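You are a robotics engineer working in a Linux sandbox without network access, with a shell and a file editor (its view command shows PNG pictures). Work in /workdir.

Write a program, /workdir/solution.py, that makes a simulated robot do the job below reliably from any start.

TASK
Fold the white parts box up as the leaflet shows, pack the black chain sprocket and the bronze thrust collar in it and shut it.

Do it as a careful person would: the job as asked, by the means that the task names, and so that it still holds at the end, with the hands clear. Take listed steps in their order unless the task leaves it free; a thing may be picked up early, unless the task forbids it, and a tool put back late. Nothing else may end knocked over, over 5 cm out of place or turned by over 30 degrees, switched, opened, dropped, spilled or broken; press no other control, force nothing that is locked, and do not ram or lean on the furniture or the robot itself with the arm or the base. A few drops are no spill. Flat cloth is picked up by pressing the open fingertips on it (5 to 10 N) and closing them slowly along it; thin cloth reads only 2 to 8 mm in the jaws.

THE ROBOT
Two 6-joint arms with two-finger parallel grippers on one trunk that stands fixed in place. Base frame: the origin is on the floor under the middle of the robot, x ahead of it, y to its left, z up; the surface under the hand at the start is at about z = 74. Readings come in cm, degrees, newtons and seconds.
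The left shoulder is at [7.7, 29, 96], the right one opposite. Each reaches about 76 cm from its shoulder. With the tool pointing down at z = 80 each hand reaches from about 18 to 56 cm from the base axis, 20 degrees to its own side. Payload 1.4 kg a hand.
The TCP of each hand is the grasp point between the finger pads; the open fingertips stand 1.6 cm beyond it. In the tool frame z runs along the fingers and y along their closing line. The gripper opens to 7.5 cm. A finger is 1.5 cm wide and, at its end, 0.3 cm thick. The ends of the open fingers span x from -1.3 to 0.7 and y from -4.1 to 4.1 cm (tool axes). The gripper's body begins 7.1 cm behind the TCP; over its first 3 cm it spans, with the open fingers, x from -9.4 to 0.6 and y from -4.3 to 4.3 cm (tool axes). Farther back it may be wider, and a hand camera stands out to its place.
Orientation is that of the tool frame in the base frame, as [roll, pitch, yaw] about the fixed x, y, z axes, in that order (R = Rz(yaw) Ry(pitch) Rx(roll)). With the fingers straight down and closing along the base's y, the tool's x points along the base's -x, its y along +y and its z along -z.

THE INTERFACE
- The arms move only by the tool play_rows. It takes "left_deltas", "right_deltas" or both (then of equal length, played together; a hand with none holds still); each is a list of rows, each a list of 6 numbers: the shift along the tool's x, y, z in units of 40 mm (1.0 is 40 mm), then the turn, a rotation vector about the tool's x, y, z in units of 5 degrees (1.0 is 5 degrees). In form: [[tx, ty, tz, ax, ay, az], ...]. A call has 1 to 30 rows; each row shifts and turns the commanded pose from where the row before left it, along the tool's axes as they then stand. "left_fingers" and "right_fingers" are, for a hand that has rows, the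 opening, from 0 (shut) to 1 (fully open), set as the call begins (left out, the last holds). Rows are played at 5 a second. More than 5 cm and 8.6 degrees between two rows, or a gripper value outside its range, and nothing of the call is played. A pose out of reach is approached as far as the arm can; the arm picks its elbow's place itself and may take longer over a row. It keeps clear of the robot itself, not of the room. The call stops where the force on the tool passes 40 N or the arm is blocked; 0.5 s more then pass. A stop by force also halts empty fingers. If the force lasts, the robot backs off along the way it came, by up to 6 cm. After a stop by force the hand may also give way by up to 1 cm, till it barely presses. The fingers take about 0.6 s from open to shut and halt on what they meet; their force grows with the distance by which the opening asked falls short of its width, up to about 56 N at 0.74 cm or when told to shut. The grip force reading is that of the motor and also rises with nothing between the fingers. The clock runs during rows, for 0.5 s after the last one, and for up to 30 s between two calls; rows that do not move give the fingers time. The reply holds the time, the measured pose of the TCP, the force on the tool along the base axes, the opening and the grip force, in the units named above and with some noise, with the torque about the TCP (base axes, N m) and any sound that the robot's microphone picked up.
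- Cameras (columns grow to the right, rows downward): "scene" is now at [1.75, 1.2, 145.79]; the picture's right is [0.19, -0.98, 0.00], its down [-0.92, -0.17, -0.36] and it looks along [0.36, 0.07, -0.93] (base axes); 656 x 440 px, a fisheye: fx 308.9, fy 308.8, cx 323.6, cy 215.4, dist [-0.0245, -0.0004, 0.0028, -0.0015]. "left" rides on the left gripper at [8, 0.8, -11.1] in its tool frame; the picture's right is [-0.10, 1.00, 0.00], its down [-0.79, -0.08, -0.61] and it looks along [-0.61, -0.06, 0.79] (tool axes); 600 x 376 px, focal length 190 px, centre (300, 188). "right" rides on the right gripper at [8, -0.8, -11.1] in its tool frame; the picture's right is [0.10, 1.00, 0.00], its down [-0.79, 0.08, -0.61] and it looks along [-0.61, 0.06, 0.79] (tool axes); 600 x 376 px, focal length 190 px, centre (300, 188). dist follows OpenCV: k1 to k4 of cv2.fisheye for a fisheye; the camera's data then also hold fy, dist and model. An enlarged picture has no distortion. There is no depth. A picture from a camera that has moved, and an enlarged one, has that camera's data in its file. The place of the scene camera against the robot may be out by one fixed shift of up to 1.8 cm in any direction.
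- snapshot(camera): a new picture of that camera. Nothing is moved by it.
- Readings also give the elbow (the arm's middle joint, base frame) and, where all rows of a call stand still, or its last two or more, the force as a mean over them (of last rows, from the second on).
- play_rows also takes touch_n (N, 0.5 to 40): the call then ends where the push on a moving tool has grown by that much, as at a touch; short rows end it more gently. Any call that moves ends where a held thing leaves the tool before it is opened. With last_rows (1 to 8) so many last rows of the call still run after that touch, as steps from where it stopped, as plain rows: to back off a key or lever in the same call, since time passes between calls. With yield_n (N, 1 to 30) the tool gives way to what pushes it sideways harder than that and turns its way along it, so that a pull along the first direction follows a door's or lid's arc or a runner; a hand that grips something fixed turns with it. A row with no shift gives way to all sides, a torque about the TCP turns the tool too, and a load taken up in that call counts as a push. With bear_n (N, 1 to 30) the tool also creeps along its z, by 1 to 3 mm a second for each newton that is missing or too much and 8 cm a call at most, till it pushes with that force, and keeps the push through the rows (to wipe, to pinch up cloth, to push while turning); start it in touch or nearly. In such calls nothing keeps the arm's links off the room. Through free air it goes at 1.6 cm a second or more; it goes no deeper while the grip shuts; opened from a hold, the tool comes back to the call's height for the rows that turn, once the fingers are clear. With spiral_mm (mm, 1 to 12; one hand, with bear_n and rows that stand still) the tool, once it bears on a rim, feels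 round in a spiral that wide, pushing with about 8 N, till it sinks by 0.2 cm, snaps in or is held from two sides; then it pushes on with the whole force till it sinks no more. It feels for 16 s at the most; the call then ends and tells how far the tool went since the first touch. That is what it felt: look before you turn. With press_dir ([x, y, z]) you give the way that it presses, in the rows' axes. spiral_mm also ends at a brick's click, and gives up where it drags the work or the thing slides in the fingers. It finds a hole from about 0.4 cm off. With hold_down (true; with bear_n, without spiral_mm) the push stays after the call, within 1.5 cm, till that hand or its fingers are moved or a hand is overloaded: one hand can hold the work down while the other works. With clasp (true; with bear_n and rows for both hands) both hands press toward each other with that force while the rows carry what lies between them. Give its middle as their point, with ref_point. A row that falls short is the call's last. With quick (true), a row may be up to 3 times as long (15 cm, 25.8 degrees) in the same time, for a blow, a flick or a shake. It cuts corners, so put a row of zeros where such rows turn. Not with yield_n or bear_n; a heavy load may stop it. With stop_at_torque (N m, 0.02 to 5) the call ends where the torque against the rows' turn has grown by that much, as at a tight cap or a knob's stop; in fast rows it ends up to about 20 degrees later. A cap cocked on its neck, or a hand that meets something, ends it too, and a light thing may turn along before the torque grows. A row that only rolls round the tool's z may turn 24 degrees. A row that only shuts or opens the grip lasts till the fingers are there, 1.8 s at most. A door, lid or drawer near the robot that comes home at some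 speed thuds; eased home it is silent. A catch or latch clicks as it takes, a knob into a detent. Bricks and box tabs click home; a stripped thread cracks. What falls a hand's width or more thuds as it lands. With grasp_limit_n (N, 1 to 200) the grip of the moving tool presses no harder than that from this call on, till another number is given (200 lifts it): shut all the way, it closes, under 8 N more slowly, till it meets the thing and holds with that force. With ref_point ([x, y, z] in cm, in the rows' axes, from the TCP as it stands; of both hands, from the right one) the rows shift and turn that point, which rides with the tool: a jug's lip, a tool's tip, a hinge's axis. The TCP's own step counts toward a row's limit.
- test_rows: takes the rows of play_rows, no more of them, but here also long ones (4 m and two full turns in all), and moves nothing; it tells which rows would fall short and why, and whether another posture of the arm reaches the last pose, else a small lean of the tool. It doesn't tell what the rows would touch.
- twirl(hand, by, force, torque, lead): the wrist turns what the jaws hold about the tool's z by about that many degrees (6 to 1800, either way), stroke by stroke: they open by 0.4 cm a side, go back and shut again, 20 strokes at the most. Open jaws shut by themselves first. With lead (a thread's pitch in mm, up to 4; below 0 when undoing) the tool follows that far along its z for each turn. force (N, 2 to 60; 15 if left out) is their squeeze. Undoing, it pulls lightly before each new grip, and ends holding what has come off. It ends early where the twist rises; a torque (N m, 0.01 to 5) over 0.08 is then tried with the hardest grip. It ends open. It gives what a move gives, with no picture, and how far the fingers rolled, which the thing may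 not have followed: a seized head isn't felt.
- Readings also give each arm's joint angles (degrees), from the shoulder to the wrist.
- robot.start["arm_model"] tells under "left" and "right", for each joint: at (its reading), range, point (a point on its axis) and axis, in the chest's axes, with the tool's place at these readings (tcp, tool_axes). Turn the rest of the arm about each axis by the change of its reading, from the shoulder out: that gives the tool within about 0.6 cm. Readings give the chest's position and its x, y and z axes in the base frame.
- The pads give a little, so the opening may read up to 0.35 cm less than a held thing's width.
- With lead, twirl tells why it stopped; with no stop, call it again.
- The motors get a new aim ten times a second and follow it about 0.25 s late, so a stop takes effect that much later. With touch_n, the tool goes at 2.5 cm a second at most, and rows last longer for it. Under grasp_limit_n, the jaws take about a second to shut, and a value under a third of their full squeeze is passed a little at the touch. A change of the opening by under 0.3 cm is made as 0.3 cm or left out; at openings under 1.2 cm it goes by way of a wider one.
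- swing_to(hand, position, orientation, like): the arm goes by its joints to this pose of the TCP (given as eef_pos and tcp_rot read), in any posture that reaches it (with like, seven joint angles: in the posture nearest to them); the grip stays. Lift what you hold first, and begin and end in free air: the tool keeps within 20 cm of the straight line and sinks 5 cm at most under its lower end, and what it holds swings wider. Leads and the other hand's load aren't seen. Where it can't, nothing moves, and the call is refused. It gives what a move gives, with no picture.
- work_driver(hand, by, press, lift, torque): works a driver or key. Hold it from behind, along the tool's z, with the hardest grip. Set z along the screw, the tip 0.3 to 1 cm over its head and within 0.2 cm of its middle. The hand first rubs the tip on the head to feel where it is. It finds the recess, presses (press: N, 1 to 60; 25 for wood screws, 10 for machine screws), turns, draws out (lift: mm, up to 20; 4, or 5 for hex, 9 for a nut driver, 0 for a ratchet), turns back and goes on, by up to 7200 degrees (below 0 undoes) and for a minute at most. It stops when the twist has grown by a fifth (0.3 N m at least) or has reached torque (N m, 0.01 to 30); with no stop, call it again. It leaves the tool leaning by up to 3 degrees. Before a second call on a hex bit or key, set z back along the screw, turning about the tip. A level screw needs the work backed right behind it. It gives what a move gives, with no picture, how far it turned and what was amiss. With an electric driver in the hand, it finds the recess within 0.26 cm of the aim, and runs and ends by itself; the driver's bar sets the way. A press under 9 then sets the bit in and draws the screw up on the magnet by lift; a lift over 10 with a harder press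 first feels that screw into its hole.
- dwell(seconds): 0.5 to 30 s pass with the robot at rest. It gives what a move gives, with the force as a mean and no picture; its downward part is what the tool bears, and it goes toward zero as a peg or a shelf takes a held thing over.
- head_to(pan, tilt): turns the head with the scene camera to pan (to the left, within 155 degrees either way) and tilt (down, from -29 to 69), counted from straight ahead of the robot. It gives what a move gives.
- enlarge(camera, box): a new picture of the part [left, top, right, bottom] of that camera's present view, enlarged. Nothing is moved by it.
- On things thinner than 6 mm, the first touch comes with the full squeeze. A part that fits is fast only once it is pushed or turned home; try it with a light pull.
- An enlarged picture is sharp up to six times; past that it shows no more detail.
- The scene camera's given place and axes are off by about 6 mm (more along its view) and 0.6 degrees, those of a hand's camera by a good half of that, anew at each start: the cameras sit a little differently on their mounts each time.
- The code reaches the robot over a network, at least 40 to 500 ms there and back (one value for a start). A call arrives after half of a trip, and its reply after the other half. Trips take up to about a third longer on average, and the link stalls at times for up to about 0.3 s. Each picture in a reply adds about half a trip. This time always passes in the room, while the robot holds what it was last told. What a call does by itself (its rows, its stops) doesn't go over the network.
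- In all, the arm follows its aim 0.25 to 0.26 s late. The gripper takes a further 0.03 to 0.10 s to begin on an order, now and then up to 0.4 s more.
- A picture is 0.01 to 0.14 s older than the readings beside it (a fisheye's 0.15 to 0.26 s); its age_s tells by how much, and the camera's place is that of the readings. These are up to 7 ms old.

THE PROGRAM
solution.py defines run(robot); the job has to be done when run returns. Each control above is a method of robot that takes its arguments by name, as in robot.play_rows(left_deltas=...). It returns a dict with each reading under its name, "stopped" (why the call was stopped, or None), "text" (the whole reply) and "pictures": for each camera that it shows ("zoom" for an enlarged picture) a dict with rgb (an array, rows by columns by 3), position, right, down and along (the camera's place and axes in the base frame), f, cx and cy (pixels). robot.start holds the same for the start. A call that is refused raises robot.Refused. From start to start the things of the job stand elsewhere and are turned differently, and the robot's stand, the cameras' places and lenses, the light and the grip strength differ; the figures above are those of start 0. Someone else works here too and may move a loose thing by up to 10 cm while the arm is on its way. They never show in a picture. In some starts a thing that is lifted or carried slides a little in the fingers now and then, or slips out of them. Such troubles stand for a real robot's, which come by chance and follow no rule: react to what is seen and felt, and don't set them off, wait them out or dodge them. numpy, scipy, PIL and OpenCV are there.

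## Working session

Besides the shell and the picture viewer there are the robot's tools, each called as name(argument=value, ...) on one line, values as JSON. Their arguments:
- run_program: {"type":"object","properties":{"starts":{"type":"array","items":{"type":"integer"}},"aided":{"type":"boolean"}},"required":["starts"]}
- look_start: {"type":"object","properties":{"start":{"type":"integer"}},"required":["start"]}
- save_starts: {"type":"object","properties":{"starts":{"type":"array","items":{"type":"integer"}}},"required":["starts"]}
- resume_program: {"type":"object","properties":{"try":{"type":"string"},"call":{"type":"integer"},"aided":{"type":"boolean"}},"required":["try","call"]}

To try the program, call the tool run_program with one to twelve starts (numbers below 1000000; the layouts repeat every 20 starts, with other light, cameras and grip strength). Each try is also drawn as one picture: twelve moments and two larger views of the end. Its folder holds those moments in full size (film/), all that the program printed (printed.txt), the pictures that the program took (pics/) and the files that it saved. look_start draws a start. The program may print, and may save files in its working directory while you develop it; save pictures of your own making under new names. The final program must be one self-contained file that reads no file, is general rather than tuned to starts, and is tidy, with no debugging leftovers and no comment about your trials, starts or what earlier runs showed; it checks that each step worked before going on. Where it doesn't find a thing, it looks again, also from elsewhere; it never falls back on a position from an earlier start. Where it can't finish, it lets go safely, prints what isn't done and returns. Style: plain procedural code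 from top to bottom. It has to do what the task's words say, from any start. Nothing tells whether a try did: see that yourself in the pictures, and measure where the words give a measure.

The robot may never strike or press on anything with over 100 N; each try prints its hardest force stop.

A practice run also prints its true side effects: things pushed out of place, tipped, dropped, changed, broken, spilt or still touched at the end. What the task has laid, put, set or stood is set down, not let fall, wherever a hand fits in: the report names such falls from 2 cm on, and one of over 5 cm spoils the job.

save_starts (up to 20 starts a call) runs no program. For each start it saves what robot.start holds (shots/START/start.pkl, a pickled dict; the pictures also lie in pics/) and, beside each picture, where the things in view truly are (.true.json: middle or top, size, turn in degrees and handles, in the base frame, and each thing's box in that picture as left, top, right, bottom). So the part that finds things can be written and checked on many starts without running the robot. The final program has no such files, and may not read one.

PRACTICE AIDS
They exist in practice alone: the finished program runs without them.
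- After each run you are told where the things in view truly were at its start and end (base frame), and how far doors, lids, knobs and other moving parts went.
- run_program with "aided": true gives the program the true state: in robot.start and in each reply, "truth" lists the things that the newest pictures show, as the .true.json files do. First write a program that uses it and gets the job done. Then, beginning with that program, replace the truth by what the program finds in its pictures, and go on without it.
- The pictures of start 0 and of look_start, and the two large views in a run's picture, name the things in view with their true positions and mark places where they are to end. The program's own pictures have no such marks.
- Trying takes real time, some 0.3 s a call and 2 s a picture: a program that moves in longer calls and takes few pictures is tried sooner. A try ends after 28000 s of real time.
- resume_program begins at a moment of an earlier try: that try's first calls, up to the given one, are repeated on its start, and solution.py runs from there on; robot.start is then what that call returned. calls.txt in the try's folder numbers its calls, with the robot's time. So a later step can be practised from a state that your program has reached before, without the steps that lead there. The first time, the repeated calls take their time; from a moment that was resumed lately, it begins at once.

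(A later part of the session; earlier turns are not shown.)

```bash
cd /workdir && cat src/a_arm.py src/b_box.py src/c_motion.py
```

```text
"""Folds the white parts box, packs the sprocket and the collar in it and shuts it.

Lengths are in cm. The box frame has its origin on the table under the middle of the
box's floor, u across the box, v towards the lid and w up.
"""
from contextlib import suppress
from functools import partial
from itertools import product
from types import SimpleNamespace

import cv2
import numpy as np
from scipy.ndimage import map_coordinates
from scipy.spatial.transform import Rotation

TABLE = 74.0
HANDS = ("left", "right")
S = SimpleNamespace()  # the robot, its arms and the estimate of the scene


class Failed(Exception):
    """A step that can't be finished."""


# ---------------------------------------------------------------- arm geometry

JOINTS = [0, 1, 3, 4, 5, 6]  # the real joints among the seven that are read
OPEN = 7.5


def spin(axis, angle):
    """Rotation about x, y or z (0, 1, 2) by an angle or an array of angles."""
    R = np.zeros(np.shape(angle) + (3, 3))
    i, j = (axis + 1) % 3, (axis + 2) % 3
    R[..., axis, axis] = 1
    R[..., i, i] = R[..., j, j] = np.cos(angle)
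    R[..., j, i] = np.sin(angle)
    R[..., i, j] = -np.sin(angle)
    return R


def matrix(vector):
    return Rotation.from_rotvec(vector).as_matrix()


def rotvec(R):
    return Rotation.from_matrix(R).as_rotvec()


def norm(vectors):
    return np.linalg.norm(vectors, axis=-1)


def make_arm(start, hand):
    """Link lengths and joint ranges from the robot's own arm model."""
    model = start["arm_model"][hand]
    point, axis = np.array(model["point"])[JOINTS], np.array(model["axis"])[JOINTS]
    at = np.radians(model["at"])[JOINTS]
    wrist = point[5] + (point[4] - point[5]) @ axis[5] * axis[5]
    fore = point[3] - point[2]
    return SimpleNamespace(
        hand=hand,
        loaded=False,
        adrift=False,
        sign=axis[0, 2],
        base=np.r_[point[0, :2], point[1, 2]] + np.round(start["chest position"], 1),
        links=np.array([norm((point[1] - point[0])[:2]), norm(point[2] - point[1]),
                        norm(fore), norm(wrist - point[3])]),
        bend=at[1] + at[2] - np.arctan2(norm(fore[:2]), fore[2]),
        wrist=np.array(model["tool_axes"]) @ (wrist - model["tcp"]),
        limits=np.radians(model["range"])[JOINTS])


def forward(arm, q):
    """The joints' points and axes, the TCP and the tool's axes for joint angles q (..., 6)."""
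    q1, q2, q3, q4, q5, q6 = np.moveaxis(q, -1, 0)
    plane = spin(2, arm.sign * q1)
    points = [arm.base + 0 * plane[..., 0]]
    for length, pitch in zip(arm.links, (np.pi / 2, q2, q2 + q3 - arm.bend, q2 + q3 + q4)):
        points.append(points[-1] + length * (plane @ spin(1, pitch))[..., 2])
    pitched = plane @ spin(1, q2 + q3 + q4)
    R = pitched @ spin(0, arm.sign * (q5 - np.pi / 2)) @ spin(2, arm.sign * q6)
    axes = [arm.sign * plane[..., 2], plane[..., 1], plane[..., 1], plane[..., 1],
            arm.sign * pitched[..., 0], arm.sign * R[..., 2]]
    return np.stack(points + points[-1:], -2), np.stack(axes, -2), points[-1] - R @ arm.wrist, R


def inverse(arm, p, R):
    """Joint angles for TCP poses, without regard to the joints' ranges."""
    shoulder, upper, fore, drop = arm.links
    W = p + R @ arm.wrist - arm.base
    azimuth = np.arctan2(W[..., 1], W[..., 0])
    M = spin(2, -azimuth) @ R
    pitch = np.arctan2(M[..., 0, 2], M[..., 2, 2]) % (2 * np.pi)
    r = norm(W[..., :2]) - shoulder - drop * np.sin(pitch)
    z = W[..., 2] - drop * np.cos(pitch)
    elbow = np.arccos(np.clip((r * r + z * z - upper ** 2 - fore ** 2) / (2 * upper * fore), -1, 1))
    q2 = np.arctan2(r, z) - np.arctan2(fore * np.sin(elbow), upper + fore * np.cos(elbow))
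    q3 = elbow + arm.bend
    return np.stack([arm.sign * azimuth, q2, q3, pitch - q2 - q3,
                     np.pi / 2 - arm.sign * np.arcsin(M[..., 1, 2]),
                     arm.sign * np.arctan2(M[..., 1, 0], M[..., 1, 1])], -1)


def slack(arm, q):
    """How far (degrees) the joints are from their stops and the elbow from being stretched."""
    room = np.minimum(q - arm.limits[:, 0], arm.limits[:, 1] - q).min(-1)
    return np.degrees(np.minimum(room, q[..., 2] - arm.bend - 0.25))


def sag(arm, q):
    """By how much the links hang off the motors' angles under their weight."""
    points, axes, p, R = forward(arm, q)
    tool = p + R @ [-4.4, 0, -10]
    loads = np.stack([tool, points[..., 3, :], tool, tool, tool, tool], -2)
    torque = (np.cross(loads - points, [0, 0, -0.01]) * axes).sum(-1)
    return np.radians([0, 3, 0, 8.5, 6, 0]) * torque


def balls(arm, q, opening):
    """Spheres (x, y, z, radius) that fill out the gripper, the wrist and the arm."""
    finger = [(0.05, 0.12, 1.2, 0.45), (0.1, 0.3, -1, 0.6), (-2, 0.3, -1, 0.6), (-0.2, 0.6, -3.5, 0.9),
              (-2.2, 0.6, -3.5, 0.9), (-4.2, 0.6, -3.5, 0.9), (-0.5, 1.2, -6, 1.2), (-3.2, 1.2, -6, 1.2),
              (-5.8, 1.2, -6, 1.2), (-8.4, 1.2, -6.4, 1.2)]
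    tool = [(x, side * (opening / 2 + y), z, r) for x, y, z, r in finger for side in (1, -1)]
    tool += [(x, y, -8.6, 1.5) for x in (-8.2, -5.7, -3.2, -0.7) for y in (-3.4, 0, 3.4)]
    tool += [(-4.4, 0, z, 3.2) for z in (-11, -14, -17)]
    tool = np.array(tool + [(8.7, 0, -12, 1.8), (1.5, 0, -12.3, 0.6), (4.5, 0, -12.3, 0.6)])
    points, axes, p, R = forward(arm, q)
    shoulder, elbow, knuckle, wrist = np.moveaxis(points[..., 1:5, :], -2, 0)
    centres = [wrist - 2.4 * arm.sign * axes[..., 4, :], (wrist + knuckle) / 2]
    centres += [elbow + (knuckle - elbow) * t for t in np.linspace(0, 1, 7)]
    centres += [shoulder + (elbow - shoulder) * t for t in (0.3, 0.5, 0.7, 0.85)]
    centres = np.concatenate([p[..., None, :] + tool[:, :3] @ np.swapaxes(R, -1, -2),
                              np.stack(centres, -2)], -2)
    return centres, np.r_[tool[:, 3], 3.0, 3.0, [3.5] * 11]


# ---------------------------------------------------------------- the blank

HALF_CARD = 0.15


def mirrored(half):
    return half + [(-u, v) for u, v in reversed(half)]


def make_panels():
    """Each panel: its parent, a point on its crease, the way it lies from there, its outline."""
    panels = {
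        "floor": (None, (0, 0), (0, 1), mirrored([(7.65, -7.65), (7.65, 7.65)])),
        "front": ("floor", (0, -7.65), (0, -1), mirrored([(7.82, -13.19), (7.82, -7.65)])),
        "top": ("front", (0, -13.19), (0, -1), mirrored([(7.45, -13.84), (7.45, -13.19)])),
        "inner": ("top", (0, -13.84), (0, -1), mirrored([(7.1, -19.2), (7.42, -13.84)])),
        "back": ("floor", (0, 7.65), (0, 1), mirrored([(7.66, 7.65), (7.66, 13.14)])),
        "lid": ("back", (0, 13.14), (0, 1), mirrored([(7.25, 13.14), (7.25, 27.49)])),
        "flap": ("lid", (0, 27.49), (0, 1), mirrored([(6.76, 27.49), (5.56, 32.2)]))}
    side = [(7.65, -7.35), (13.17, -7.35), (13.17, 7.35), (7.65, 7.35)]
    ear = [(8.0, 7.35), (12.98, 7.35), (12.98, 11.33), (11.98, 13.35), (8.0, 13.35)]
    wing = [(7.22, 13.84), (8.14, 14.04), (9.23, 14.77), (10.57, 16.43), (11.9, 19.0), (11.9, 25.05),
            (7.22, 26.89)]
    for s in (-1, 1):
        panels["side", s] = ("floor", (s * 7.65, 0), (s, 0), np.array(side)[::s] * (s, 1))
        panels["wing", s] = ("lid", (s * 7.22, 0), (s, 0), np.array(wing)[::s] * (s, 1))
        for t in (-1, 1):
            panels["ear", s, t] = (("side", s), (0, t * 7.35), (0, t), np.array(ear)[::s * t] * (s, t))
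    return panels


PANELS = make_panels()
NAMES = list(PANELS)


def lineage(name):
    return [] if name is None else [name] + lineage(PANELS[name][0])


MOVES = np.array([[crease in lineage(name) for crease in NAMES] for name in NAMES])


def list_edges(step=0.5):
    """Points along the floor's slots, both rims of all cut edges and the creases; their normals and panels."""
    points, normals = [], []
    for s in (-1, 1):
        points += [(s * u, -7 - 0.24 * t, HALF_CARD) for u in np.arange(2.8, 5.7, step) for t in (-1, 1)]
        normals += [(0, t, 0) for _ in np.arange(2.8, 5.7, step) for t in (-1, 1)]
        points += [(s * 4.2 - 1.8 * t, -7, HALF_CARD) for t in (-1, 1)] * 4
        normals += [(t, 0, 0) for t in (-1, 1)] * 4
    owners = [0] * len(points)
    for k, (name, (_, _, _, outline)) in enumerate(PANELS.items()):
        creases = [PANELS[other][1:3] for other in NAMES[1:] if name in (other, PANELS[other][0])]
        for a, b in zip(np.array(outline), np.roll(outline, -1, axis=0)):
            length = norm(b - a)
            folded = any(max(abs((a - at) @ out), abs((b - at) @ out)) < 0.1 for at, out in creases)
            count = int(length / step / (1 + 0.5 * folded)) * (length > 1)
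            for t in (np.arange(count) + 0.8) / (count + 0.6):
                u, v = a + (b - a) * t
                tab = name == "inner" and v < -19.19 and 2.2 < abs(u) < 6.1
                if not tab or 2.8 < abs(u) < 5.5:
                    for w in (0,) if folded else (HALF_CARD, -HALF_CARD):
                        points.append((u, v - 0.3 * tab, w))
                        normals.append(((b - a)[1] / length, (a - b)[0] / length, 0))
                        owners.append(k)
    return np.array(points), np.array(normals), np.array(owners)


EDGE, EDGE_OUT, EDGE_PANEL = list_edges()
EDGE_FOLDED = EDGE[:, 2] == 0

# The estimate: the box's x, y and yaw, its creases' angles, each arm's joint offsets and camera
# mount, the scene camera's mount, and the play of the joints in the newest picture.
POSE = slice(0, 3)
CREASES = slice(3, 17)
MOUNT = {"left": slice(17, 29), "right": slice(29, 41), "scene": slice(41, 47)}
PLAY = slice(47, 53)
SLOT = {name: 2 + k for k, name in enumerate(NAMES)}


def angle(name):
    return np.degrees(S.x[SLOT[name]])


def lid_slope():
    """The lid's angle to the table: 0 where it lies open, 180 where it is shut."""
    return angle("back") + angle("lid")


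def lid_up():
    return 25 < lid_slope() < 170


def assume(names, degrees):
    S.x[[SLOT[name] for name in names]] = np.radians(degrees)


def panel_frames(x):
    """For each panel, the rotation and shift from the flat blank to the room, and its crease."""
    turns, shifts = [spin(2, x[2])], [np.array([x[0], x[1], TABLE + HALF_CARD])]
    axes, pivots = [np.array([0, 0, 1.0])], [shifts[0]]
    for name in NAMES[1:]:
        parent, at, out, _ = PANELS[name]
        R, t = turns[NAMES.index(parent)], shifts[NAMES.index(parent)]
        at, axis = np.array([*at, 0]), np.array([out[1], -out[0], 0.0])
        fold = spin(int(out[0] != 0), x[SLOT[name]] * axis.sum())
        turns.append(R @ fold)
        shifts.append(t + R @ (at - fold @ at))
        axes.append(R @ axis)
        pivots.append(t + R @ at)
    return np.array(turns), np.array(shifts), np.array(axes), np.array(pivots)


# ---------------------------------------------------------------- moving the arms

LAG_UP = np.radians([0.42, 1.12, 0.85, 1.25, 1.1, 0.9])  # how far friction makes the joints trail
LAG_DOWN = np.radians([0.45, 1.45, 1.05, 1.3, 1.1, 1.0])
BACKLASH = np.array([0.42, 0.08, 0.04, 0.03, 0.13, 0.07])  # the links trail by this share of it again
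STIFFNESS = np.array([70, 80, 80, 10, 10, 10]) * 100.0  # N cm per radian
DOWN = np.diag([-1.0, 1, -1])
OVER_LID = 24  # the height at which the fingertips clear the raised lid
TIP = np.array([0.05, 0, 1.6])  # between the fingertips, in the tool frame


def other(arm):
    return S.arms[HANDS[arm.hand == "left"]]


def read(reply):
    """Takes in the readings of a reply."""
    for hand, arm in S.arms.items():
        R = Rotation.from_euler("xyz", reply[hand + "_tcp_rot"], degrees=True).as_matrix()
        arm.q = inverse(arm, np.array(reply[hand + "_eef_pos"]), R)
        arm.opening, arm.felt = reply[hand + "_opening"], np.array(reply[hand + "_force"])
        if reply["stopped"]:
            arm.sent, arm.adrift = arm.q, True
    return reply


def to_room(points, R):
    """Poses in the box frame as poses in the room."""
    turn = spin(2, S.x[2])
    return np.array(points, float) @ turn.T + [S.x[0], S.x[1], TABLE], turn @ R


def to_box(point, R):
    turn = spin(2, S.x[2])
    return (point - [S.x[0], S.x[1], TABLE]) @ turn, turn.T @ R


def aims_for(arm, points, R, at=TIP):
    """The joint readings at which the tool's point `at` truly is at these poses in the room."""
    q = inverse(arm, points - R @ at, R)
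    return q - S.x[MOUNT[arm.hand]][:6] - sag(arm, q)


def pose_at(arm, aim, at=TIP):
    _, _, p, R = forward(arm, link_angles(arm, aim, 0, S.x))
    return p + R @ at, R


def where(arm, at=TIP):
    """Where a point of the tool is now, in the box frame."""
    _, _, p, R = forward(arm, link_angles(arm, arm.q, arm.sent - arm.q, S.x))
    return (p + R @ at - [S.x[0], S.x[1], TABLE]) @ spin(2, S.x[2])


def straight(start, poses, speed, turn_speed):
    """A pose for each row along straight lines from start through these poses."""
    points, turns = [], []
    for (p0, R0), (p1, R1) in zip([start] + poses, poses):
        turn = rotvec(R0.T @ R1)
        count = int(max(norm(p1 - p0) / speed, np.degrees(norm(turn)) / turn_speed) * 5) + 1
        shares = np.arange(1, count + 1)[:, None] / count
        points.append(p0 + (p1 - p0) * shares)
        turns.append(R0 @ matrix(turn * shares))
    return np.concatenate(points), np.concatenate(turns)


def rows_for(arm, aims, force=None, at=TIP):
    """The rows that run the joints through these aims, leading them by their lag and by the force to be given."""
    if slack(arm, np.array(aims)).min() < -2:
        raise Failed(f"a pose is out of the {arm.hand} arm's reach")
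    start_force = arm.force
    arm.force = start_force if force is None else spin(2, S.x[2]) @ force
    rows, (_, _, p0, R0) = [], forward(arm, arm.sent)
    for k, aim in enumerate(aims):
        points, axes, p, R = forward(arm, aim)
        push = start_force + (arm.force - start_force) * (k + 1) / len(aims)
        give = np.cross(axes, p + R @ at - points) @ push / STIFFNESS
        arm.lag = np.clip(arm.lag + 12 * (aim - arm.aim), -LAG_DOWN, LAG_UP)
        arm.aim, arm.sent = aim, np.clip(aim + arm.lag * (1 + BACKLASH) + give, *arm.limits.T)
        for p1, R1 in zip(*straight((p0, R0), [forward(arm, arm.sent)[2:]], 24, 42)):
            rows.append(np.r_[(p1 - p0) @ R0 / 4, np.degrees(rotvec(R0.T @ R1)) / 5].tolist())
            p0, R0 = p1, R1
    return rows


def play(arm, aims, opening=None, force=None, at=TIP, **options):
    """Runs an arm through these aims and checks that it gets there."""
    start_force, rows = arm.force, rows_for(arm, aims, force, at)
    if opening is not None:
        options = {arm.hand + "_fingers": float(np.clip(opening / OPEN, 0, 1)), "grasp_limit_n": 200, **options}
    for k in range(0, len(rows), 30):
        reply = read(S.robot.play_rows(**{arm.hand + "_deltas": rows[k:k + 30]}, **options))
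        S.heard += reply["text"]
        if "left the tool" in str(reply["stopped"]) and not arm.loaded:  # card that bends away between the fingers
            if norm(other(arm).force):
                play(other(arm), [other(arm).aim] * 2)
            return play(arm, aims[np.argmin(norm(np.array(aims) - arm.q)):], at=at, **options)
        if reply["stopped"]:
            arrived = norm(pose_at(arm, arm.q)[0] - pose_at(arm, arm.aim)[0]) < 1.6
            if arrived and "blocked" in reply["stopped"] and norm(start_force) + norm(arm.force) > 3:
                return  # a pressing hand counts as blocked
            arm.aim, arm.force = arm.q, np.zeros(3)
            raise Failed(f"the {arm.hand} hand stopped short: {reply['stopped']}")
        arm.adrift |= "out of reach" in reply["text"]
    if "out of reach" in reply["text"] and norm(pose_at(arm, arm.q)[0] - pose_at(arm, arm.aim)[0]) > 3:
        raise Failed(f"the {arm.hand} hand can't get there")


def move(arm, poses, at=TIP, speed=8, turn_speed=30, rows=0, **options):
    """Takes the tool's point `at` through poses of the box frame, in at least so many rows."""
    way = straight(pose_at(arm, arm.aim, at), [to_room(*pose) for pose in poses], speed, turn_speed)
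    aims = list(aims_for(arm, *way, at))
    play(arm, aims + aims[-1:] * max(1, int(rows) - len(aims)), at=at, **options)


def swing(arm, aim):
    """Goes there by the robot's own means, which also sets the commanded pose anew."""
    _, _, p, R = forward(arm, aim)
    try:
        read(S.robot.swing_to(hand=arm.hand, position=p.tolist(), like=np.insert(np.degrees(aim), 2, 0).tolist(),
                              orientation=Rotation.from_matrix(R).as_euler("xyz", degrees=True).tolist()))
    except S.robot.Refused as refusal:
        raise Failed(f"the {arm.hand} arm finds no way: {refusal}") from refusal
    arm.sent, arm.aim, arm.force, arm.adrift = aim, arm.q, np.zeros(3), False
    arm.lag = np.clip(aim - arm.q, -LAG_DOWN, LAG_UP)


def glide(arm, aim, **options):
    """Goes there through free air, all joints turning evenly; the arm draws back where something is in its way."""
    distance = norm(forward(arm, aim)[2] - forward(arm, arm.aim)[2])
    shares = np.linspace(0, 1, int(max(distance / 4, np.degrees(abs(aim - arm.aim).max()) / 7)) + 2)[1:, None]
    bows = np.arange(4)[:, None, None] * np.sin(np.pi * shares) * np.radians([0, -9, 6, 1, 0, 0])
    paths = arm.aim + (aim - arm.aim) * shares + bows
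    centres, radii = balls(arm, paths, OPEN)
    ease = np.minimum((room_gap(centres) - radii).min(2), slack(arm, paths))
    path = paths[np.argmax(np.minimum(ease, 2).sum(1) - 0.3 * np.arange(4))]
    play(arm, list(path) + [aim], force=np.zeros(3), **options)


def pointing(heading, lean=0, towards=0):
    """The tool pointing down, its camera towards heading, its top leaning that way (degrees)."""
    axis = spin(2, np.radians(towards))[:, 1]
    return matrix(axis * np.radians(lean)) @ spin(2, np.radians(heading + 180)) @ DOWN


def in_range(arm, aims):
    """The nearest aims with the elbow a little bent and the joints off their stops."""
    stretch = np.maximum(arm.bend + 0.3 - aims[..., 2:3], 0)
    return np.clip(aims + stretch * [0, -0.5, 1, -0.5, 0, 0], *(arm.limits + [0.03, -0.03]).T)


def rise(arm, height):
    """Lifts the fingertips straight up to that height over the table, if they are lower."""
    point, R = pose_at(arm, arm.aim)
    if point[2] < TABLE + height - 0.5:
        aims = aims_for(arm, *straight((point, R), [(np.r_[point[:2], TABLE + height], R)], 12, 30))
        play(arm, list(in_range(arm, aims)), force=np.zeros(3))


def parked(arm, wrist):
    """The joints with the hand out of the way at its own side, the last one at this angle."""
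    return np.r_[inverse(arm, np.array([27, -38 * arm.sign, 99.0]), DOWN)[:5], wrist]


def lid_between(arm, goal):
    """Whether the raised lid stands on or near a hand's way to this aim."""
    ends = [to_box(*pose_at(arm, aim))[0] for aim in (arm.aim, goal)]
    return lid_up() and np.all(abs(np.linspace(*ends)[:, :2] - [0, 19]) < [20, 16], 1).any()


def park(arm):
    goal = parked(arm, arm.aim[5])
    if norm(goal - arm.aim) > 0.1:
        rise(arm, OVER_LID if lid_between(arm, goal) else S.safe_height)
        glide(arm, goal)


def travel(arm, point, R, opening, alone=True):
    """Takes a hand over the box's walls, and over the lid if that is in the way, to a pose above the walls."""
    goal = aims_for(arm, *to_room(point, R))
    if alone:
        park(other(arm))
    elif abs(goal[5] - arm.aim[5]) > 0.5:
        glide(arm, parked(arm, goal[5]))
    if norm(pose_at(arm, goal)[0] - pose_at(arm, arm.aim)[0]) > 7 or norm(goal - arm.aim) > 0.5:
        if lid_between(arm, goal):
            rise(arm, OVER_LID)
            glide(arm, in_range(arm, aims_for(arm, *to_room([*point[:2], OVER_LID], R))))
        rise(arm, S.safe_height)
    glide(arm, goal, opening=opening)
    if arm.adrift:
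        swing(arm, goal)


def touch_down(arm, pose, force, **options):
    """Comes down gently on this pose and presses with that force."""
    move(arm, [(pose[0] + [0, 0, 1], pose[1])], **options)
    move(arm, [pose], speed=1.5, force=[0, 0, -force], rows=6)
```

```bash
cd /workdir && cat src/e_plan.py src/f_look.py src/g_fold.py
```

```text
# ---------------------------------------------------------------- placing the box within the arms' reach

def plate_gap(points):
    """Distance from the robot's own base plate."""
    beyond = points[..., ::2] - [17.8, 86.5]
    return norm(np.maximum(beyond, 0)) + np.minimum(beyond.max(-1), 0)


def room_gap(points):
    """Distance from the base plate, from the leaflet and from the top of the higher bench at the table's end."""
    x, y, z = np.moveaxis(points, -1, 0)
    along, behind, up = np.moveaxis((points - S.leaflet.foot) @ S.leaflet.axes, -1, 0)
    leaflet = np.max([-behind, abs(along) - S.leaflet.half_width, up - 32], 0) - 0.7
    bench = np.max([S.table_edge + 26 - x, y - S.table_end - 3, abs(z - 91) - 9], 0)
    return np.min([plate_gap(points), leaflet, bench], 0)


def parts_gap(points):
    """Distance from the parts that lie on the table."""
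    gaps = [norm(points - [*place, TABLE]) - 2.8 for place in S.parts]
    return np.min(gaps + [np.full(points.shape[:-1], 99)], 0)


def blank_rims(boxes):
    """Points along the blank's edges with the box in each of these places."""
    turns, shifts = panel_frames(np.r_[0, 0, 0, S.x[3:]])[:2]
    rim = (np.einsum("nij,nj->ni", turns[EDGE_PANEL], EDGE) + shifts[EDGE_PANEL])[::8]
    return (spin(2, boxes[:, None, 2]) @ rim[..., None])[..., 0] + np.c_[boxes[:, :2], 0 * boxes[:, 0]][:, None]


def margins(way, boxes):
    """How easily (1 is enough) the arms take a way's poses with the box in each of these places."""
    turn, shift = spin(2, boxes[:, None, 2]), np.c_[boxes[:, :2], np.full(len(boxes), TABLE)][:, None]
    aims = []
    for arm, poses, _ in way.poses:
        points, R = map(np.array, zip(*poses))
        aims.append(aims_for(arm, (turn @ points[..., None])[..., 0] + shift, turn @ R))
    margin = np.min([slack(arm, q).min(1) / 4 for (arm, _, _), q in zip(way.poses, aims)], 0)
    for group in np.array_split(np.nonzero(margin > 0)[0], len(boxes) // 100 + 1):
        if not len(group):
            continue
        bodies = [balls(arm, q[group], opening) for (arm, _, opening), q in zip(way.poses, aims)]
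        gaps = [(np.minimum(room_gap(centres), parts_gap(centres)) - radii).min((1, 2)) for centres, radii in bodies]
        if len(bodies) == 2:
            (a, radii), (b, _) = bodies
            gaps.append((norm(a[:, :, :, None] - b[:, :, None]) - radii[:, None] - radii).min((1, 2, 3)) - 4.5)
        margin[group] = np.minimum(margin[group], np.min(gaps, 0))
    return margin


def blank_margins(boxes):
    """How well (1 is enough) the blank lies on the table and clear of other things in these places."""
    points = blank_rims(boxes)
    height = points[..., 2] - TABLE
    under_plate = np.where(height < 4, 5, 1) * (points[..., 0] < 25)
    gaps = np.minimum(room_gap(points + under_plate[..., None] * [1, 0, 0]), parts_gap(points) - 1.2 - 0.9 * height)
    end = 9 if lid_up() else 24
    spine = spin(2, boxes[:, None, 2])[..., :2, :2] @ np.array(mirrored([(6, -14), (6, end)]))[..., None]
    on_table = spine[..., 0] + boxes[:, None, :2] - [S.table_edge, S.table_end]
    return np.minimum(gaps.min(1), on_table.min((1, 2)))


SLIP = 0.2  # how much farther pressing fingertips go than the blank under them


def ways_to_shift(by_wall):
    """Holds for moving the box: on a side wall that stands, or on its floor."""
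    if by_wall:
        holds = [(np.array([s * 8, -2 * lid_up(), 3.2]), pointing(heading))
                 for s in (-1, 1) if angle(("side", s)) > 66 for heading in (90, 270)]
    else:
        holds = [(np.array([0, 0, 0.3]), pointing(heading)) for heading in (0, 90, 180, 270)]
    return [SimpleNamespace(arm=arm, hold=(point, R), ready=(np.r_[point[:2], 9], R),
                            poses=[(arm, [(point, R), (np.r_[point[:2], 9], R)], 6)])
            for arm in S.arms.values() for point, R in holds]


def drag(way, goal):
    """Slides the flat blank there under the open fingertips."""
    shift, press = np.r_[goal[:2] - S.x[:2], 0], 9
    touch_down(way.arm, way.hold, press)
    way.arm.force = 0.6 * press * shift / max(norm(shift), 3) - [0, 0, press]
    S.x[POSE] += (1 + SLIP) * shift
    move(way.arm, [way.hold])
    move(way.arm, [way.hold], force=[0, 0, -press], rows=2)
    move(way.arm, [(way.hold[0] + [0, 0, 0.3], way.hold[1])], force=[0, 0, 0], rows=2)
    S.x[POSE] -= SLIP * shift
    forget(POSE, [2.2, 2.2, 0.1])


def carry(way, goal):
    """Slides and turns the box there by a side wall."""
    if angle("front") < 45:
        S.doubt = {**S.doubt, ("side", int(np.sign(way.hold[0][0]))): (30, 96)}
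    move(way.arm, [way.hold])
    move(way.arm, [way.hold], opening=0, rows=4, grasp_limit_n=45)
    if way.arm.opening > 1:
        raise Failed("the side wall isn't in the fingers")
    S.x[POSE] = goal
    move(way.arm, [way.hold], turn_speed=20)
    move(way.arm, [way.hold], opening=4, rows=2)
    forget(POSE, [1.2, 1.2, 0.07])


def shift_box(ways, least, by_wall):
    """Moves the box to where one of these ways is that easy, and the next steps too. Tells whether it could."""
    here, holds = S.x[None, POSE], ways_to_shift(by_wall)
    if not holds:
        return False
    yaws = S.x[2] + np.radians(np.arange(-48, 49, 8) if by_wall else 0)
    boxes = np.stack(np.meshgrid(np.arange(26, 47, 1.5), np.arange(-12, 36, 3.0), yaws), -1).reshape(-1, 3)
    boxes = boxes[blank_margins(boxes) > 1.5 * least - 0.8]
    boxes = boxes[blank_margins((boxes + here) / 2) > min(0, 1.5 * least - 0.8, *blank_margins(here))]
    ends = boxes + (0 if by_wall else SLIP) * (boxes - here)
    reach = np.array([np.minimum(margins(hold, ends), margins(hold, here)) for hold in holds])
    suited = (reach.max(0) > 0.7) & (np.max([margins(way, boxes) for way in ways], 0) > least)
    if not suited.any():
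        return False
    score = 100 * suited - 0.025 * norm(boxes[:, :2] - here[:, :2]) - abs(boxes[:, 2] - here[:, 2])
    for step, weight in zip([ways] + S.next_steps, (1, 0.5, 0.5, 0.5, 0.5)):
        ease = np.max([margins(way, boxes[suited]) for way in step], 0)
        score[suited] += weight * np.clip(ease, 0, 2.5)
        suited[suited] = ease > 1.5
    hold = holds[reach[:, score.argmax()].argmax()]
    travel(hold.arm, *hold.ready, OPEN)
    look(hold.arm)
    (carry if by_wall else drag)(hold, boxes[score.argmax()])
    move(hold.arm, [hold.ready])
    look(hold.arm)
    return True


def station(ways):
    """The best of these ways to do a step, after moving the box to where there is a good one."""
    for least in (1, 0.7, 0.5, 0.4, 0.3, 0.2, 0.1):
        ease = [margins(way, S.x[None, POSE])[0] for way in ways]
        if min(max(ease), blank_margins(S.x[None, POSE])[0] + 1.5) > least or lid_slope() > 75:
            return ways[np.argmax(ease)]
        if not shift_box(ways, least, by_wall=True) and S.parts:
            shift_box(ways, least, by_wall=False)
    raise Failed("the box can't be brought within reach")


def arrive(ways):
    """The way to do a step, with its hand over its place and the box seen from there."""
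    for least in (0.45, 0.25, 0):
        last = S.way if S.doubt and any(way is S.way for way in ways) else None
        S.way = way = last or station(ways)
        travel(way.arm, *way.ready, OPEN)
        look(way.arm)
        if margins(way, S.x[None, POSE])[0] > least or lid_slope() > 75:
            return way
    raise Failed("the box doesn't stay within reach")


# ---------------------------------------------------------------- looking about

HEAD_POSES = ((10, 62), (-10, 55), (30, 68))  # pan and tilt


def picture(camera):
    return make_view(camera, S.robot.snapshot(camera=camera)["pictures"][camera])


def overview(pan, tilt):
    """A picture of the table from the head, with both arms out of the way."""
    for arm in S.arms.values():
        park(arm)
    read(S.robot.head_to(pan=pan, tilt=tilt))
    return picture("scene")


def from_above(view, xs, ys, height=0):
    """The picture's colours on a level grid over the table, the grid, and where it is in view."""
    points = np.stack(np.meshgrid(xs, ys, TABLE + height, indexing="ij"), -1)[:, :, 0]
    eye, axes, _ = camera_pose(view, S.x)
    pixels = project(view, eye, axes, points)
    colours = cv2.remap(view.rgb, pixels.astype(np.float32), None, cv2.INTER_LINEAR) + 5.0
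    return colours, points[..., :2], in_plain_view(view, S.x, eye, points, pixels)


def largest(mask):
    mask = cv2.morphologyEx(mask.astype(np.uint8), cv2.MORPH_OPEN, np.ones((3, 3)))
    _, labels, stats, _ = cv2.connectedComponentsWithStats(mask, connectivity=4)
    if len(stats) < 2:
        raise Failed("the table and the leaflet aren't seen")
    return labels == 1 + stats[1:, cv2.CC_STAT_AREA].argmax()


def survey(view):
    """Finds the table's near and right edges and the leaflet's foot, by their tints beside the blank's."""
    colours, grid, _ = from_above(view, np.arange(8, 85, 0.5), np.arange(-55, 65, 0.5))
    warmth = colours[..., 0] / colours[..., 2]
    warmth /= np.median(warmth[norm(grid - S.x[:2]) < 7])
    wood = largest(warmth > 1.3)
    S.table_edge = np.percentile(grid[wood.argmax(0), 0, 0][wood.sum(0) > 40], 30)
    S.table_end = np.median(grid[0, wood.argmax(1), 1][wood.sum(1) > 40])
    hull = cv2.convexHull(grid[largest((warmth < 0.87) & (grid[..., 0] > S.table_edge + 10))].astype(np.float32))
    corners = cv2.approxPolyDP(hull, 1.2, True)[:, 0]
    sides = np.roll(corners, -1, axis=0) - corners
    k = np.argmin(sides[:, 1] + corners[:, 0] + sides[:, 0] / 2)
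    S.leaflet = SimpleNamespace(foot=np.r_[corners[k] + sides[k] / 2, TABLE], half_width=norm(sides[k]) / 2 + 2,
                                axes=spin(2, np.arctan2(sides[k, 1], sides[k, 0])) @ spin(0, np.radians(-20)))


def find_discs(view, xs, ys):
    """The places of round, dark or yellow things of the parts' size on the table, the plainest first."""
    colours, grid, free = from_above(view, xs, ys, 0.5)
    light = np.dstack([np.log(colours), np.log(colours) @ [3, -6, 3]])  # the last is low on bronze, dull or glinting
    across, along = np.meshgrid(*[np.arange(-4.5, 4.6, xs[1] - xs[0])] * 2)
    radius, sector = np.hypot(across, along), np.arctan2(across, along) // (np.pi / 4) % 8

    def mean(image, zone):
        return cv2.filter2D(image, -1, zone / zone.sum(), borderType=cv2.BORDER_REPLICATE)

    inside = [mean(light, (abs(radius - 1.9) < 0.6) & (sector == k)) for k in range(8)]
    around = [mean(light, (abs(radius - 3.4) < 0.6) & (sector == k)) for k in range(8)]
    contrast = np.sort(np.minimum(np.subtract(around, inside), 1), 0)
    score = (contrast[:2].mean(0) + contrast.mean(0)).max(-1) / 2 * (mean(free * 1.0, radius < 3.2) > 0.9)
    places = []
    while score.max() > 0.42 and len(places) < 3:
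        best = grid.reshape(-1, 2)[score.argmax()]
        weight = np.maximum(score - 0.8 * score.max(), 0) * (norm(grid - best) < 2)
        places.append((grid * weight[..., None]).sum((0, 1)) / weight.sum())
        score[norm(grid - best) < 5] = 0
    return places


def find_box(shift, turn):
    """Finds the box from the head, up to so many cm and degrees from where it is thought to be."""
    for pan, tilt in HEAD_POSES:
        view, before = overview(pan, tilt), S.x.copy()
        S.x = search_pose(view, S.x, shift, turn, 1.4, S.doubt)
        forget(POSE, [2, 2, 0.08])
        if see(view, S.doubt):
            S.doubt, S.way = {name: (angle(name) - 15, angle(name) + 15) for name in S.doubt}, None
            return view
        S.x = before
    raise Failed("the box isn't found")


def along_plate(y):
    """A picture from the right hand of the strip of the table that the robot's base plate hides from the head."""
    arm = S.arms["right"]
    glide(arm, aims_for(arm, np.array([28, y, TABLE + 12]), pointing(180, 15, 0)), opening=OPEN)
    view = picture(arm.hand)
    park(arm)
    return view


def find_parts(count):
    """Finds up to so many parts on the table, and lists the darker one first."""
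    viewpoints = [(overview, pose, 0, 60) for pose in HEAD_POSES] + [(along_plate, [y], -6, 15) for y in (-22, -2)]
    S.parts, shades = [], []
    for look_from, pose, near, far in viewpoints:
        if len(S.parts) >= count:
            break
        view = look_from(*pose)
        xs, ys = S.table_edge + np.arange(near, far, 0.4), np.arange(S.table_end, 55, 0.4)
        for place in find_discs(view, xs[xs < 75], ys):
            apart = norm(place - S.x[:2]) > 9 and all(norm(place - known) > 5 for known in S.parts)
            if apart and room_gap(np.r_[place, TABLE]) > -1.5 and len(S.parts) < count:
                S.parts.append(place)
                shades.append(from_above(view, *(place[:, None] + np.arange(-2, 2.1)))[0][..., 0].mean())
    S.parts = [S.parts[k] for k in np.argsort(shades)]


def look(arm):
    """Finds the box and the angles of the creases in doubt with this hand's camera, if need be from higher up."""
    aim, seen = arm.aim, see(picture(arm.hand), S.doubt)
    if not seen:
        rise(arm, pose_at(arm, aim)[0][2] - TABLE + 6)
        seen = see(picture(arm.hand), S.doubt)
        glide(arm, aim)
    if not seen:
        raise Failed("the box isn't seen")
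    S.doubt = {}


def calibrate(arm):
    """Learns how a hand and its camera are off their readings, by looking at the blank in several ways."""
    side, found = -arm.sign, 0
    middle = np.array([31, side * np.clip(side * S.x[1], -2, 28), TABLE + 10])
    for shift, turn, lean, towards in (([0, 3, 3], 0, 0, 0), ([3, 6, 0], -70, 15, 180), ([-1, 0, 0], 15, 20, 90),
                                       ([-2, 5, -2], -80, 15, 0)):
        glide(arm, aims_for(arm, middle + np.multiply(shift, [1, side, 1]),
                            pointing(180 + side * turn, lean, side * towards)), opening=OPEN)
        view = picture(arm.hand)
        fit_fingertips(view)
        found += see(view, {}, roughly=found < 2)
    park(arm)
    if found < 2:
        raise Failed(f"the {arm.hand} hand's camera doesn't make out the blank")


def get_ready(robot):
    """Parks the arms and finds the things on the table."""
    S.robot, S.arms = robot, {hand: make_arm(robot.start, hand) for hand in HANDS}
    S.safe_height, S.next_steps, S.parts, S.doubt, S.way, S.heard = 8, [], [], {}, None, ""
    S.table_edge, S.table_end = 19, -100  # the robot's base plate hides what is nearer from the head
    S.leaflet = SimpleNamespace(foot=0, axes=np.eye(3), half_width=0)
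    read(robot.start)
    start_estimate(38, 15, 0)
    for arm in S.arms.values():
        swing(arm, parked(arm, 0))
    survey(find_box(22, 180))
    find_parts(2)
    if len(S.parts) < 2:
        raise Failed("a part isn't found")


# ---------------------------------------------------------------- folding flaps that lie on the table

KEPT = 0.59  # the share of a bend that a crease keeps when it has been held for some seconds
HOLD_ROWS = 22
MOST_LEAN = 42


def arc(start, end, step=5.5):
    return np.linspace(start, end, int(abs(end - start) / step) + 2)


def expect(name, degrees):
    """Notes about where a crease should now rest, and that the box may have shifted."""
    assume([name], degrees)
    loosen(POSE, [0.75, 0.75, 0.03])


def leaning(work, lean):
    """The tool with its fingers closing across the crease and its top leaning inwards."""
    return pointing(work.heading, lean, np.degrees(np.arctan2(-work.out[1], -work.out[0])))


def slope(work, degrees):
    return work.out * np.cos(np.radians(degrees)) + [0, 0, np.sin(np.radians(degrees))]


def pinned(work, inside, lean, opening, up=0):
    """The pose with the inner fingertip on the card, that far inside the crease."""
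    point = work.origin - inside * work.out + [0, 0, 2 * HALF_CARD + up]
    return point + slope(work, lean) * opening / 2, leaning(work, lean)


def farness(work):
    """1 for a flap that points away from the arm, -1 for one that points at it."""
    away = work.origin - to_box(work.arm.base, DOWN)[0]
    return work.out @ away / norm(away)


def ways_to_fold(name, low_only=False):
    """Each hand and heading that might work across this flap's crease."""
    _, at, out, outline = PANELS[name]
    ways, out = [], np.array([*out, 0.0])
    for arm in S.arms.values():
        for heading in (90, 270) if out[0] else (0, 180):
            along = [0, 22 * (name[0] == "wing"), 0] + 3.2 * (name == "flap") * pointing(heading)[:, 0]
            work = SimpleNamespace(arm=arm, name=name, heading=heading, out=out, origin=along + [*at, 0],
                                   length=((np.array(outline) - at) @ out[:2]).max())
            poses = [pinned(work, 1, -7, OPEN), pinned(work, 2, -3, OPEN, 10), pinned(work, 1, MOST_LEAN, 6.5)]
            if not low_only:
                poses += [pinned(work, 4.4, 32, 1.5), pinned(work, 1, MOST_LEAN, 1)]
            work.poses, work.ready = [(arm, poses, 6)], poses[1]
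            ways.append(work)
    return ways


def pin(work, inside, lean, force):
    """Sets the open fingers across the flap and presses the inner one on the card."""
    inside -= 0.1 + 0.25 * farness(work)
    move(work.arm, [pinned(work, inside, lean, OPEN, up) for up in (6, 1)], opening=OPEN)
    move(work.arm, [pinned(work, inside, lean, OPEN, -0.3)], speed=2, force=[0, 0, -4], rows=4)
    move(work.arm, [pinned(work, inside, lean, OPEN)], force=[0, 0, -force], rows=6)


def unpin(work, inside, lean):
    move(work.arm, [pinned(work, inside, max(lean - 6, -2), OPEN)], opening=OPEN, force=[0, 0, -4], rows=3)
    move(work.arm, [pinned(work, inside, 15, OPEN, 4)], force=[0, 0, 0])
    expect(work.name, 25)


def pick_up(work, tilt):
    """Spans a flat flap with the fingertips, one in its crease and one at its edge, and tips it up."""
    arm, span, far = work.arm, work.length - 0.6, farness(work)
    lean = np.interp(angle(work.name), [0, 15], [tilt - 4.6 + 0.7 * far, -1])  # load tips the tool towards the robot
    with suppress(Failed):
        pin(work, OPEN - 0.55 - work.length, lean, 23 + 3 * far)
        move(arm, [pinned(work, 0.55 + 0.15 * far, lean, span + 0.52)], rows=5, opening=span)
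        for goal, turn_speed in ((4, 7), (MOST_LEAN, 20)):
            if arm.opening > span + 0.07:
                poses, lean = [pinned(work, 0.5, x, span + 0.42 - x / 60) for x in arc(lean, goal)[1:]], goal
                move(arm, poses, turn_speed=turn_speed, force=[0, 0, goal / 10 - 21 - 3 * far])
        if lean == MOST_LEAN:
            move(arm, poses[-1:], force=[0, 0, -13], rows=HOLD_ROWS)
    unpin(work, 0.8, lean)


def prise(work, most):
    """Pins the blank with one fingertip and levers a low flap up with the other, at most to this angle."""
    arm, lean = work.arm, -1
    inside = 0.6 * (OPEN - work.length * np.cos(np.radians(angle(work.name))))
    narrowest = np.cos(np.radians([MOST_LEAN, most - MOST_LEAN])) @ [inside, work.length]
    with suppress(Failed):
        pin(work, inside, lean, 22)
        move(arm, [pinned(work, inside, lean, OPEN - 1)], rows=7, opening=narrowest, grasp_limit_n=10)
        press = 22 - np.clip(arm.felt[2] - 22, -3, 5)
        for goal, turn_speed in ((4, 7), (17, 30), (30, 30), (MOST_LEAN, 20)):
            inside = (work.origin - where(arm) + slope(work, lean) * arm.opening / 2) @ work.out
            poses, lean = [pinned(work, inside, x, arm.opening - x / 60) for x in arc(lean, goal)[1:]], goal
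            move(arm, poses, turn_speed=turn_speed, force=[0, 0, goal / 5.5 - press])
        move(arm, poses[-1:], force=[0, 0, -13], rows=HOLD_ROWS)
    unpin(work, inside, lean)


def press_over(work, top):
    """Pins the blank with one fingertip, closes the other over a standing flap and holds it bent."""
    arm = work.arm
    inside = min(OPEN - 1.2 - work.length * np.cos(np.radians(angle(work.name))), 4.5)
    pin(work, inside, 0, 16)
    for degrees, lean, rows in ((90, 15, 3), (122, 32, 3), (top, 32, 30), (122, 32, 3), (70, 10, 3)):
        a, b = np.radians([degrees, lean])
        gap = inside * np.cos(b) + work.length * np.cos(a - b)
        if degrees > 90 + lean:
            gap = (inside * np.sin(a) + HALF_CARD * (1 + np.cos(a))) / np.sin(a - b)
        move(arm, [pinned(work, inside, lean, gap)], opening=gap - 0.2, rows=rows, grasp_limit_n=30)
    move(arm, [pinned(work, inside, 10, gap, 0.5), pinned(work, inside, 0, gap, 6)], force=[0, 0, 0])
    expect(work.name, KEPT * top)


def fold_flap(ways, least, most=172):
    """Raises a flap off the table and overbends it, at most so far, until it stays at no less than this angle."""
    name, top = ways[0].name, None
    for tilt in (1.2, 3, 0, 4.5) * 4:
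        work = arrive(ways)
        start = angle(name)
        if start > least:
            return
        S.doubt = {name: (0, 120)}
        if start < 13:
            pick_up(work, tilt)
        elif start < 56:
            prise(work, min(most, 122))
        else:
            top = min(top + (least + 5 - start) / KEPT if top else (least + 5) / KEPT, most)
            press_over(work, top)
            least -= 0.5 * (top == most)  # bent all the way, a crease has little more to give
    raise Failed(f"the {name} won't stay up")
```

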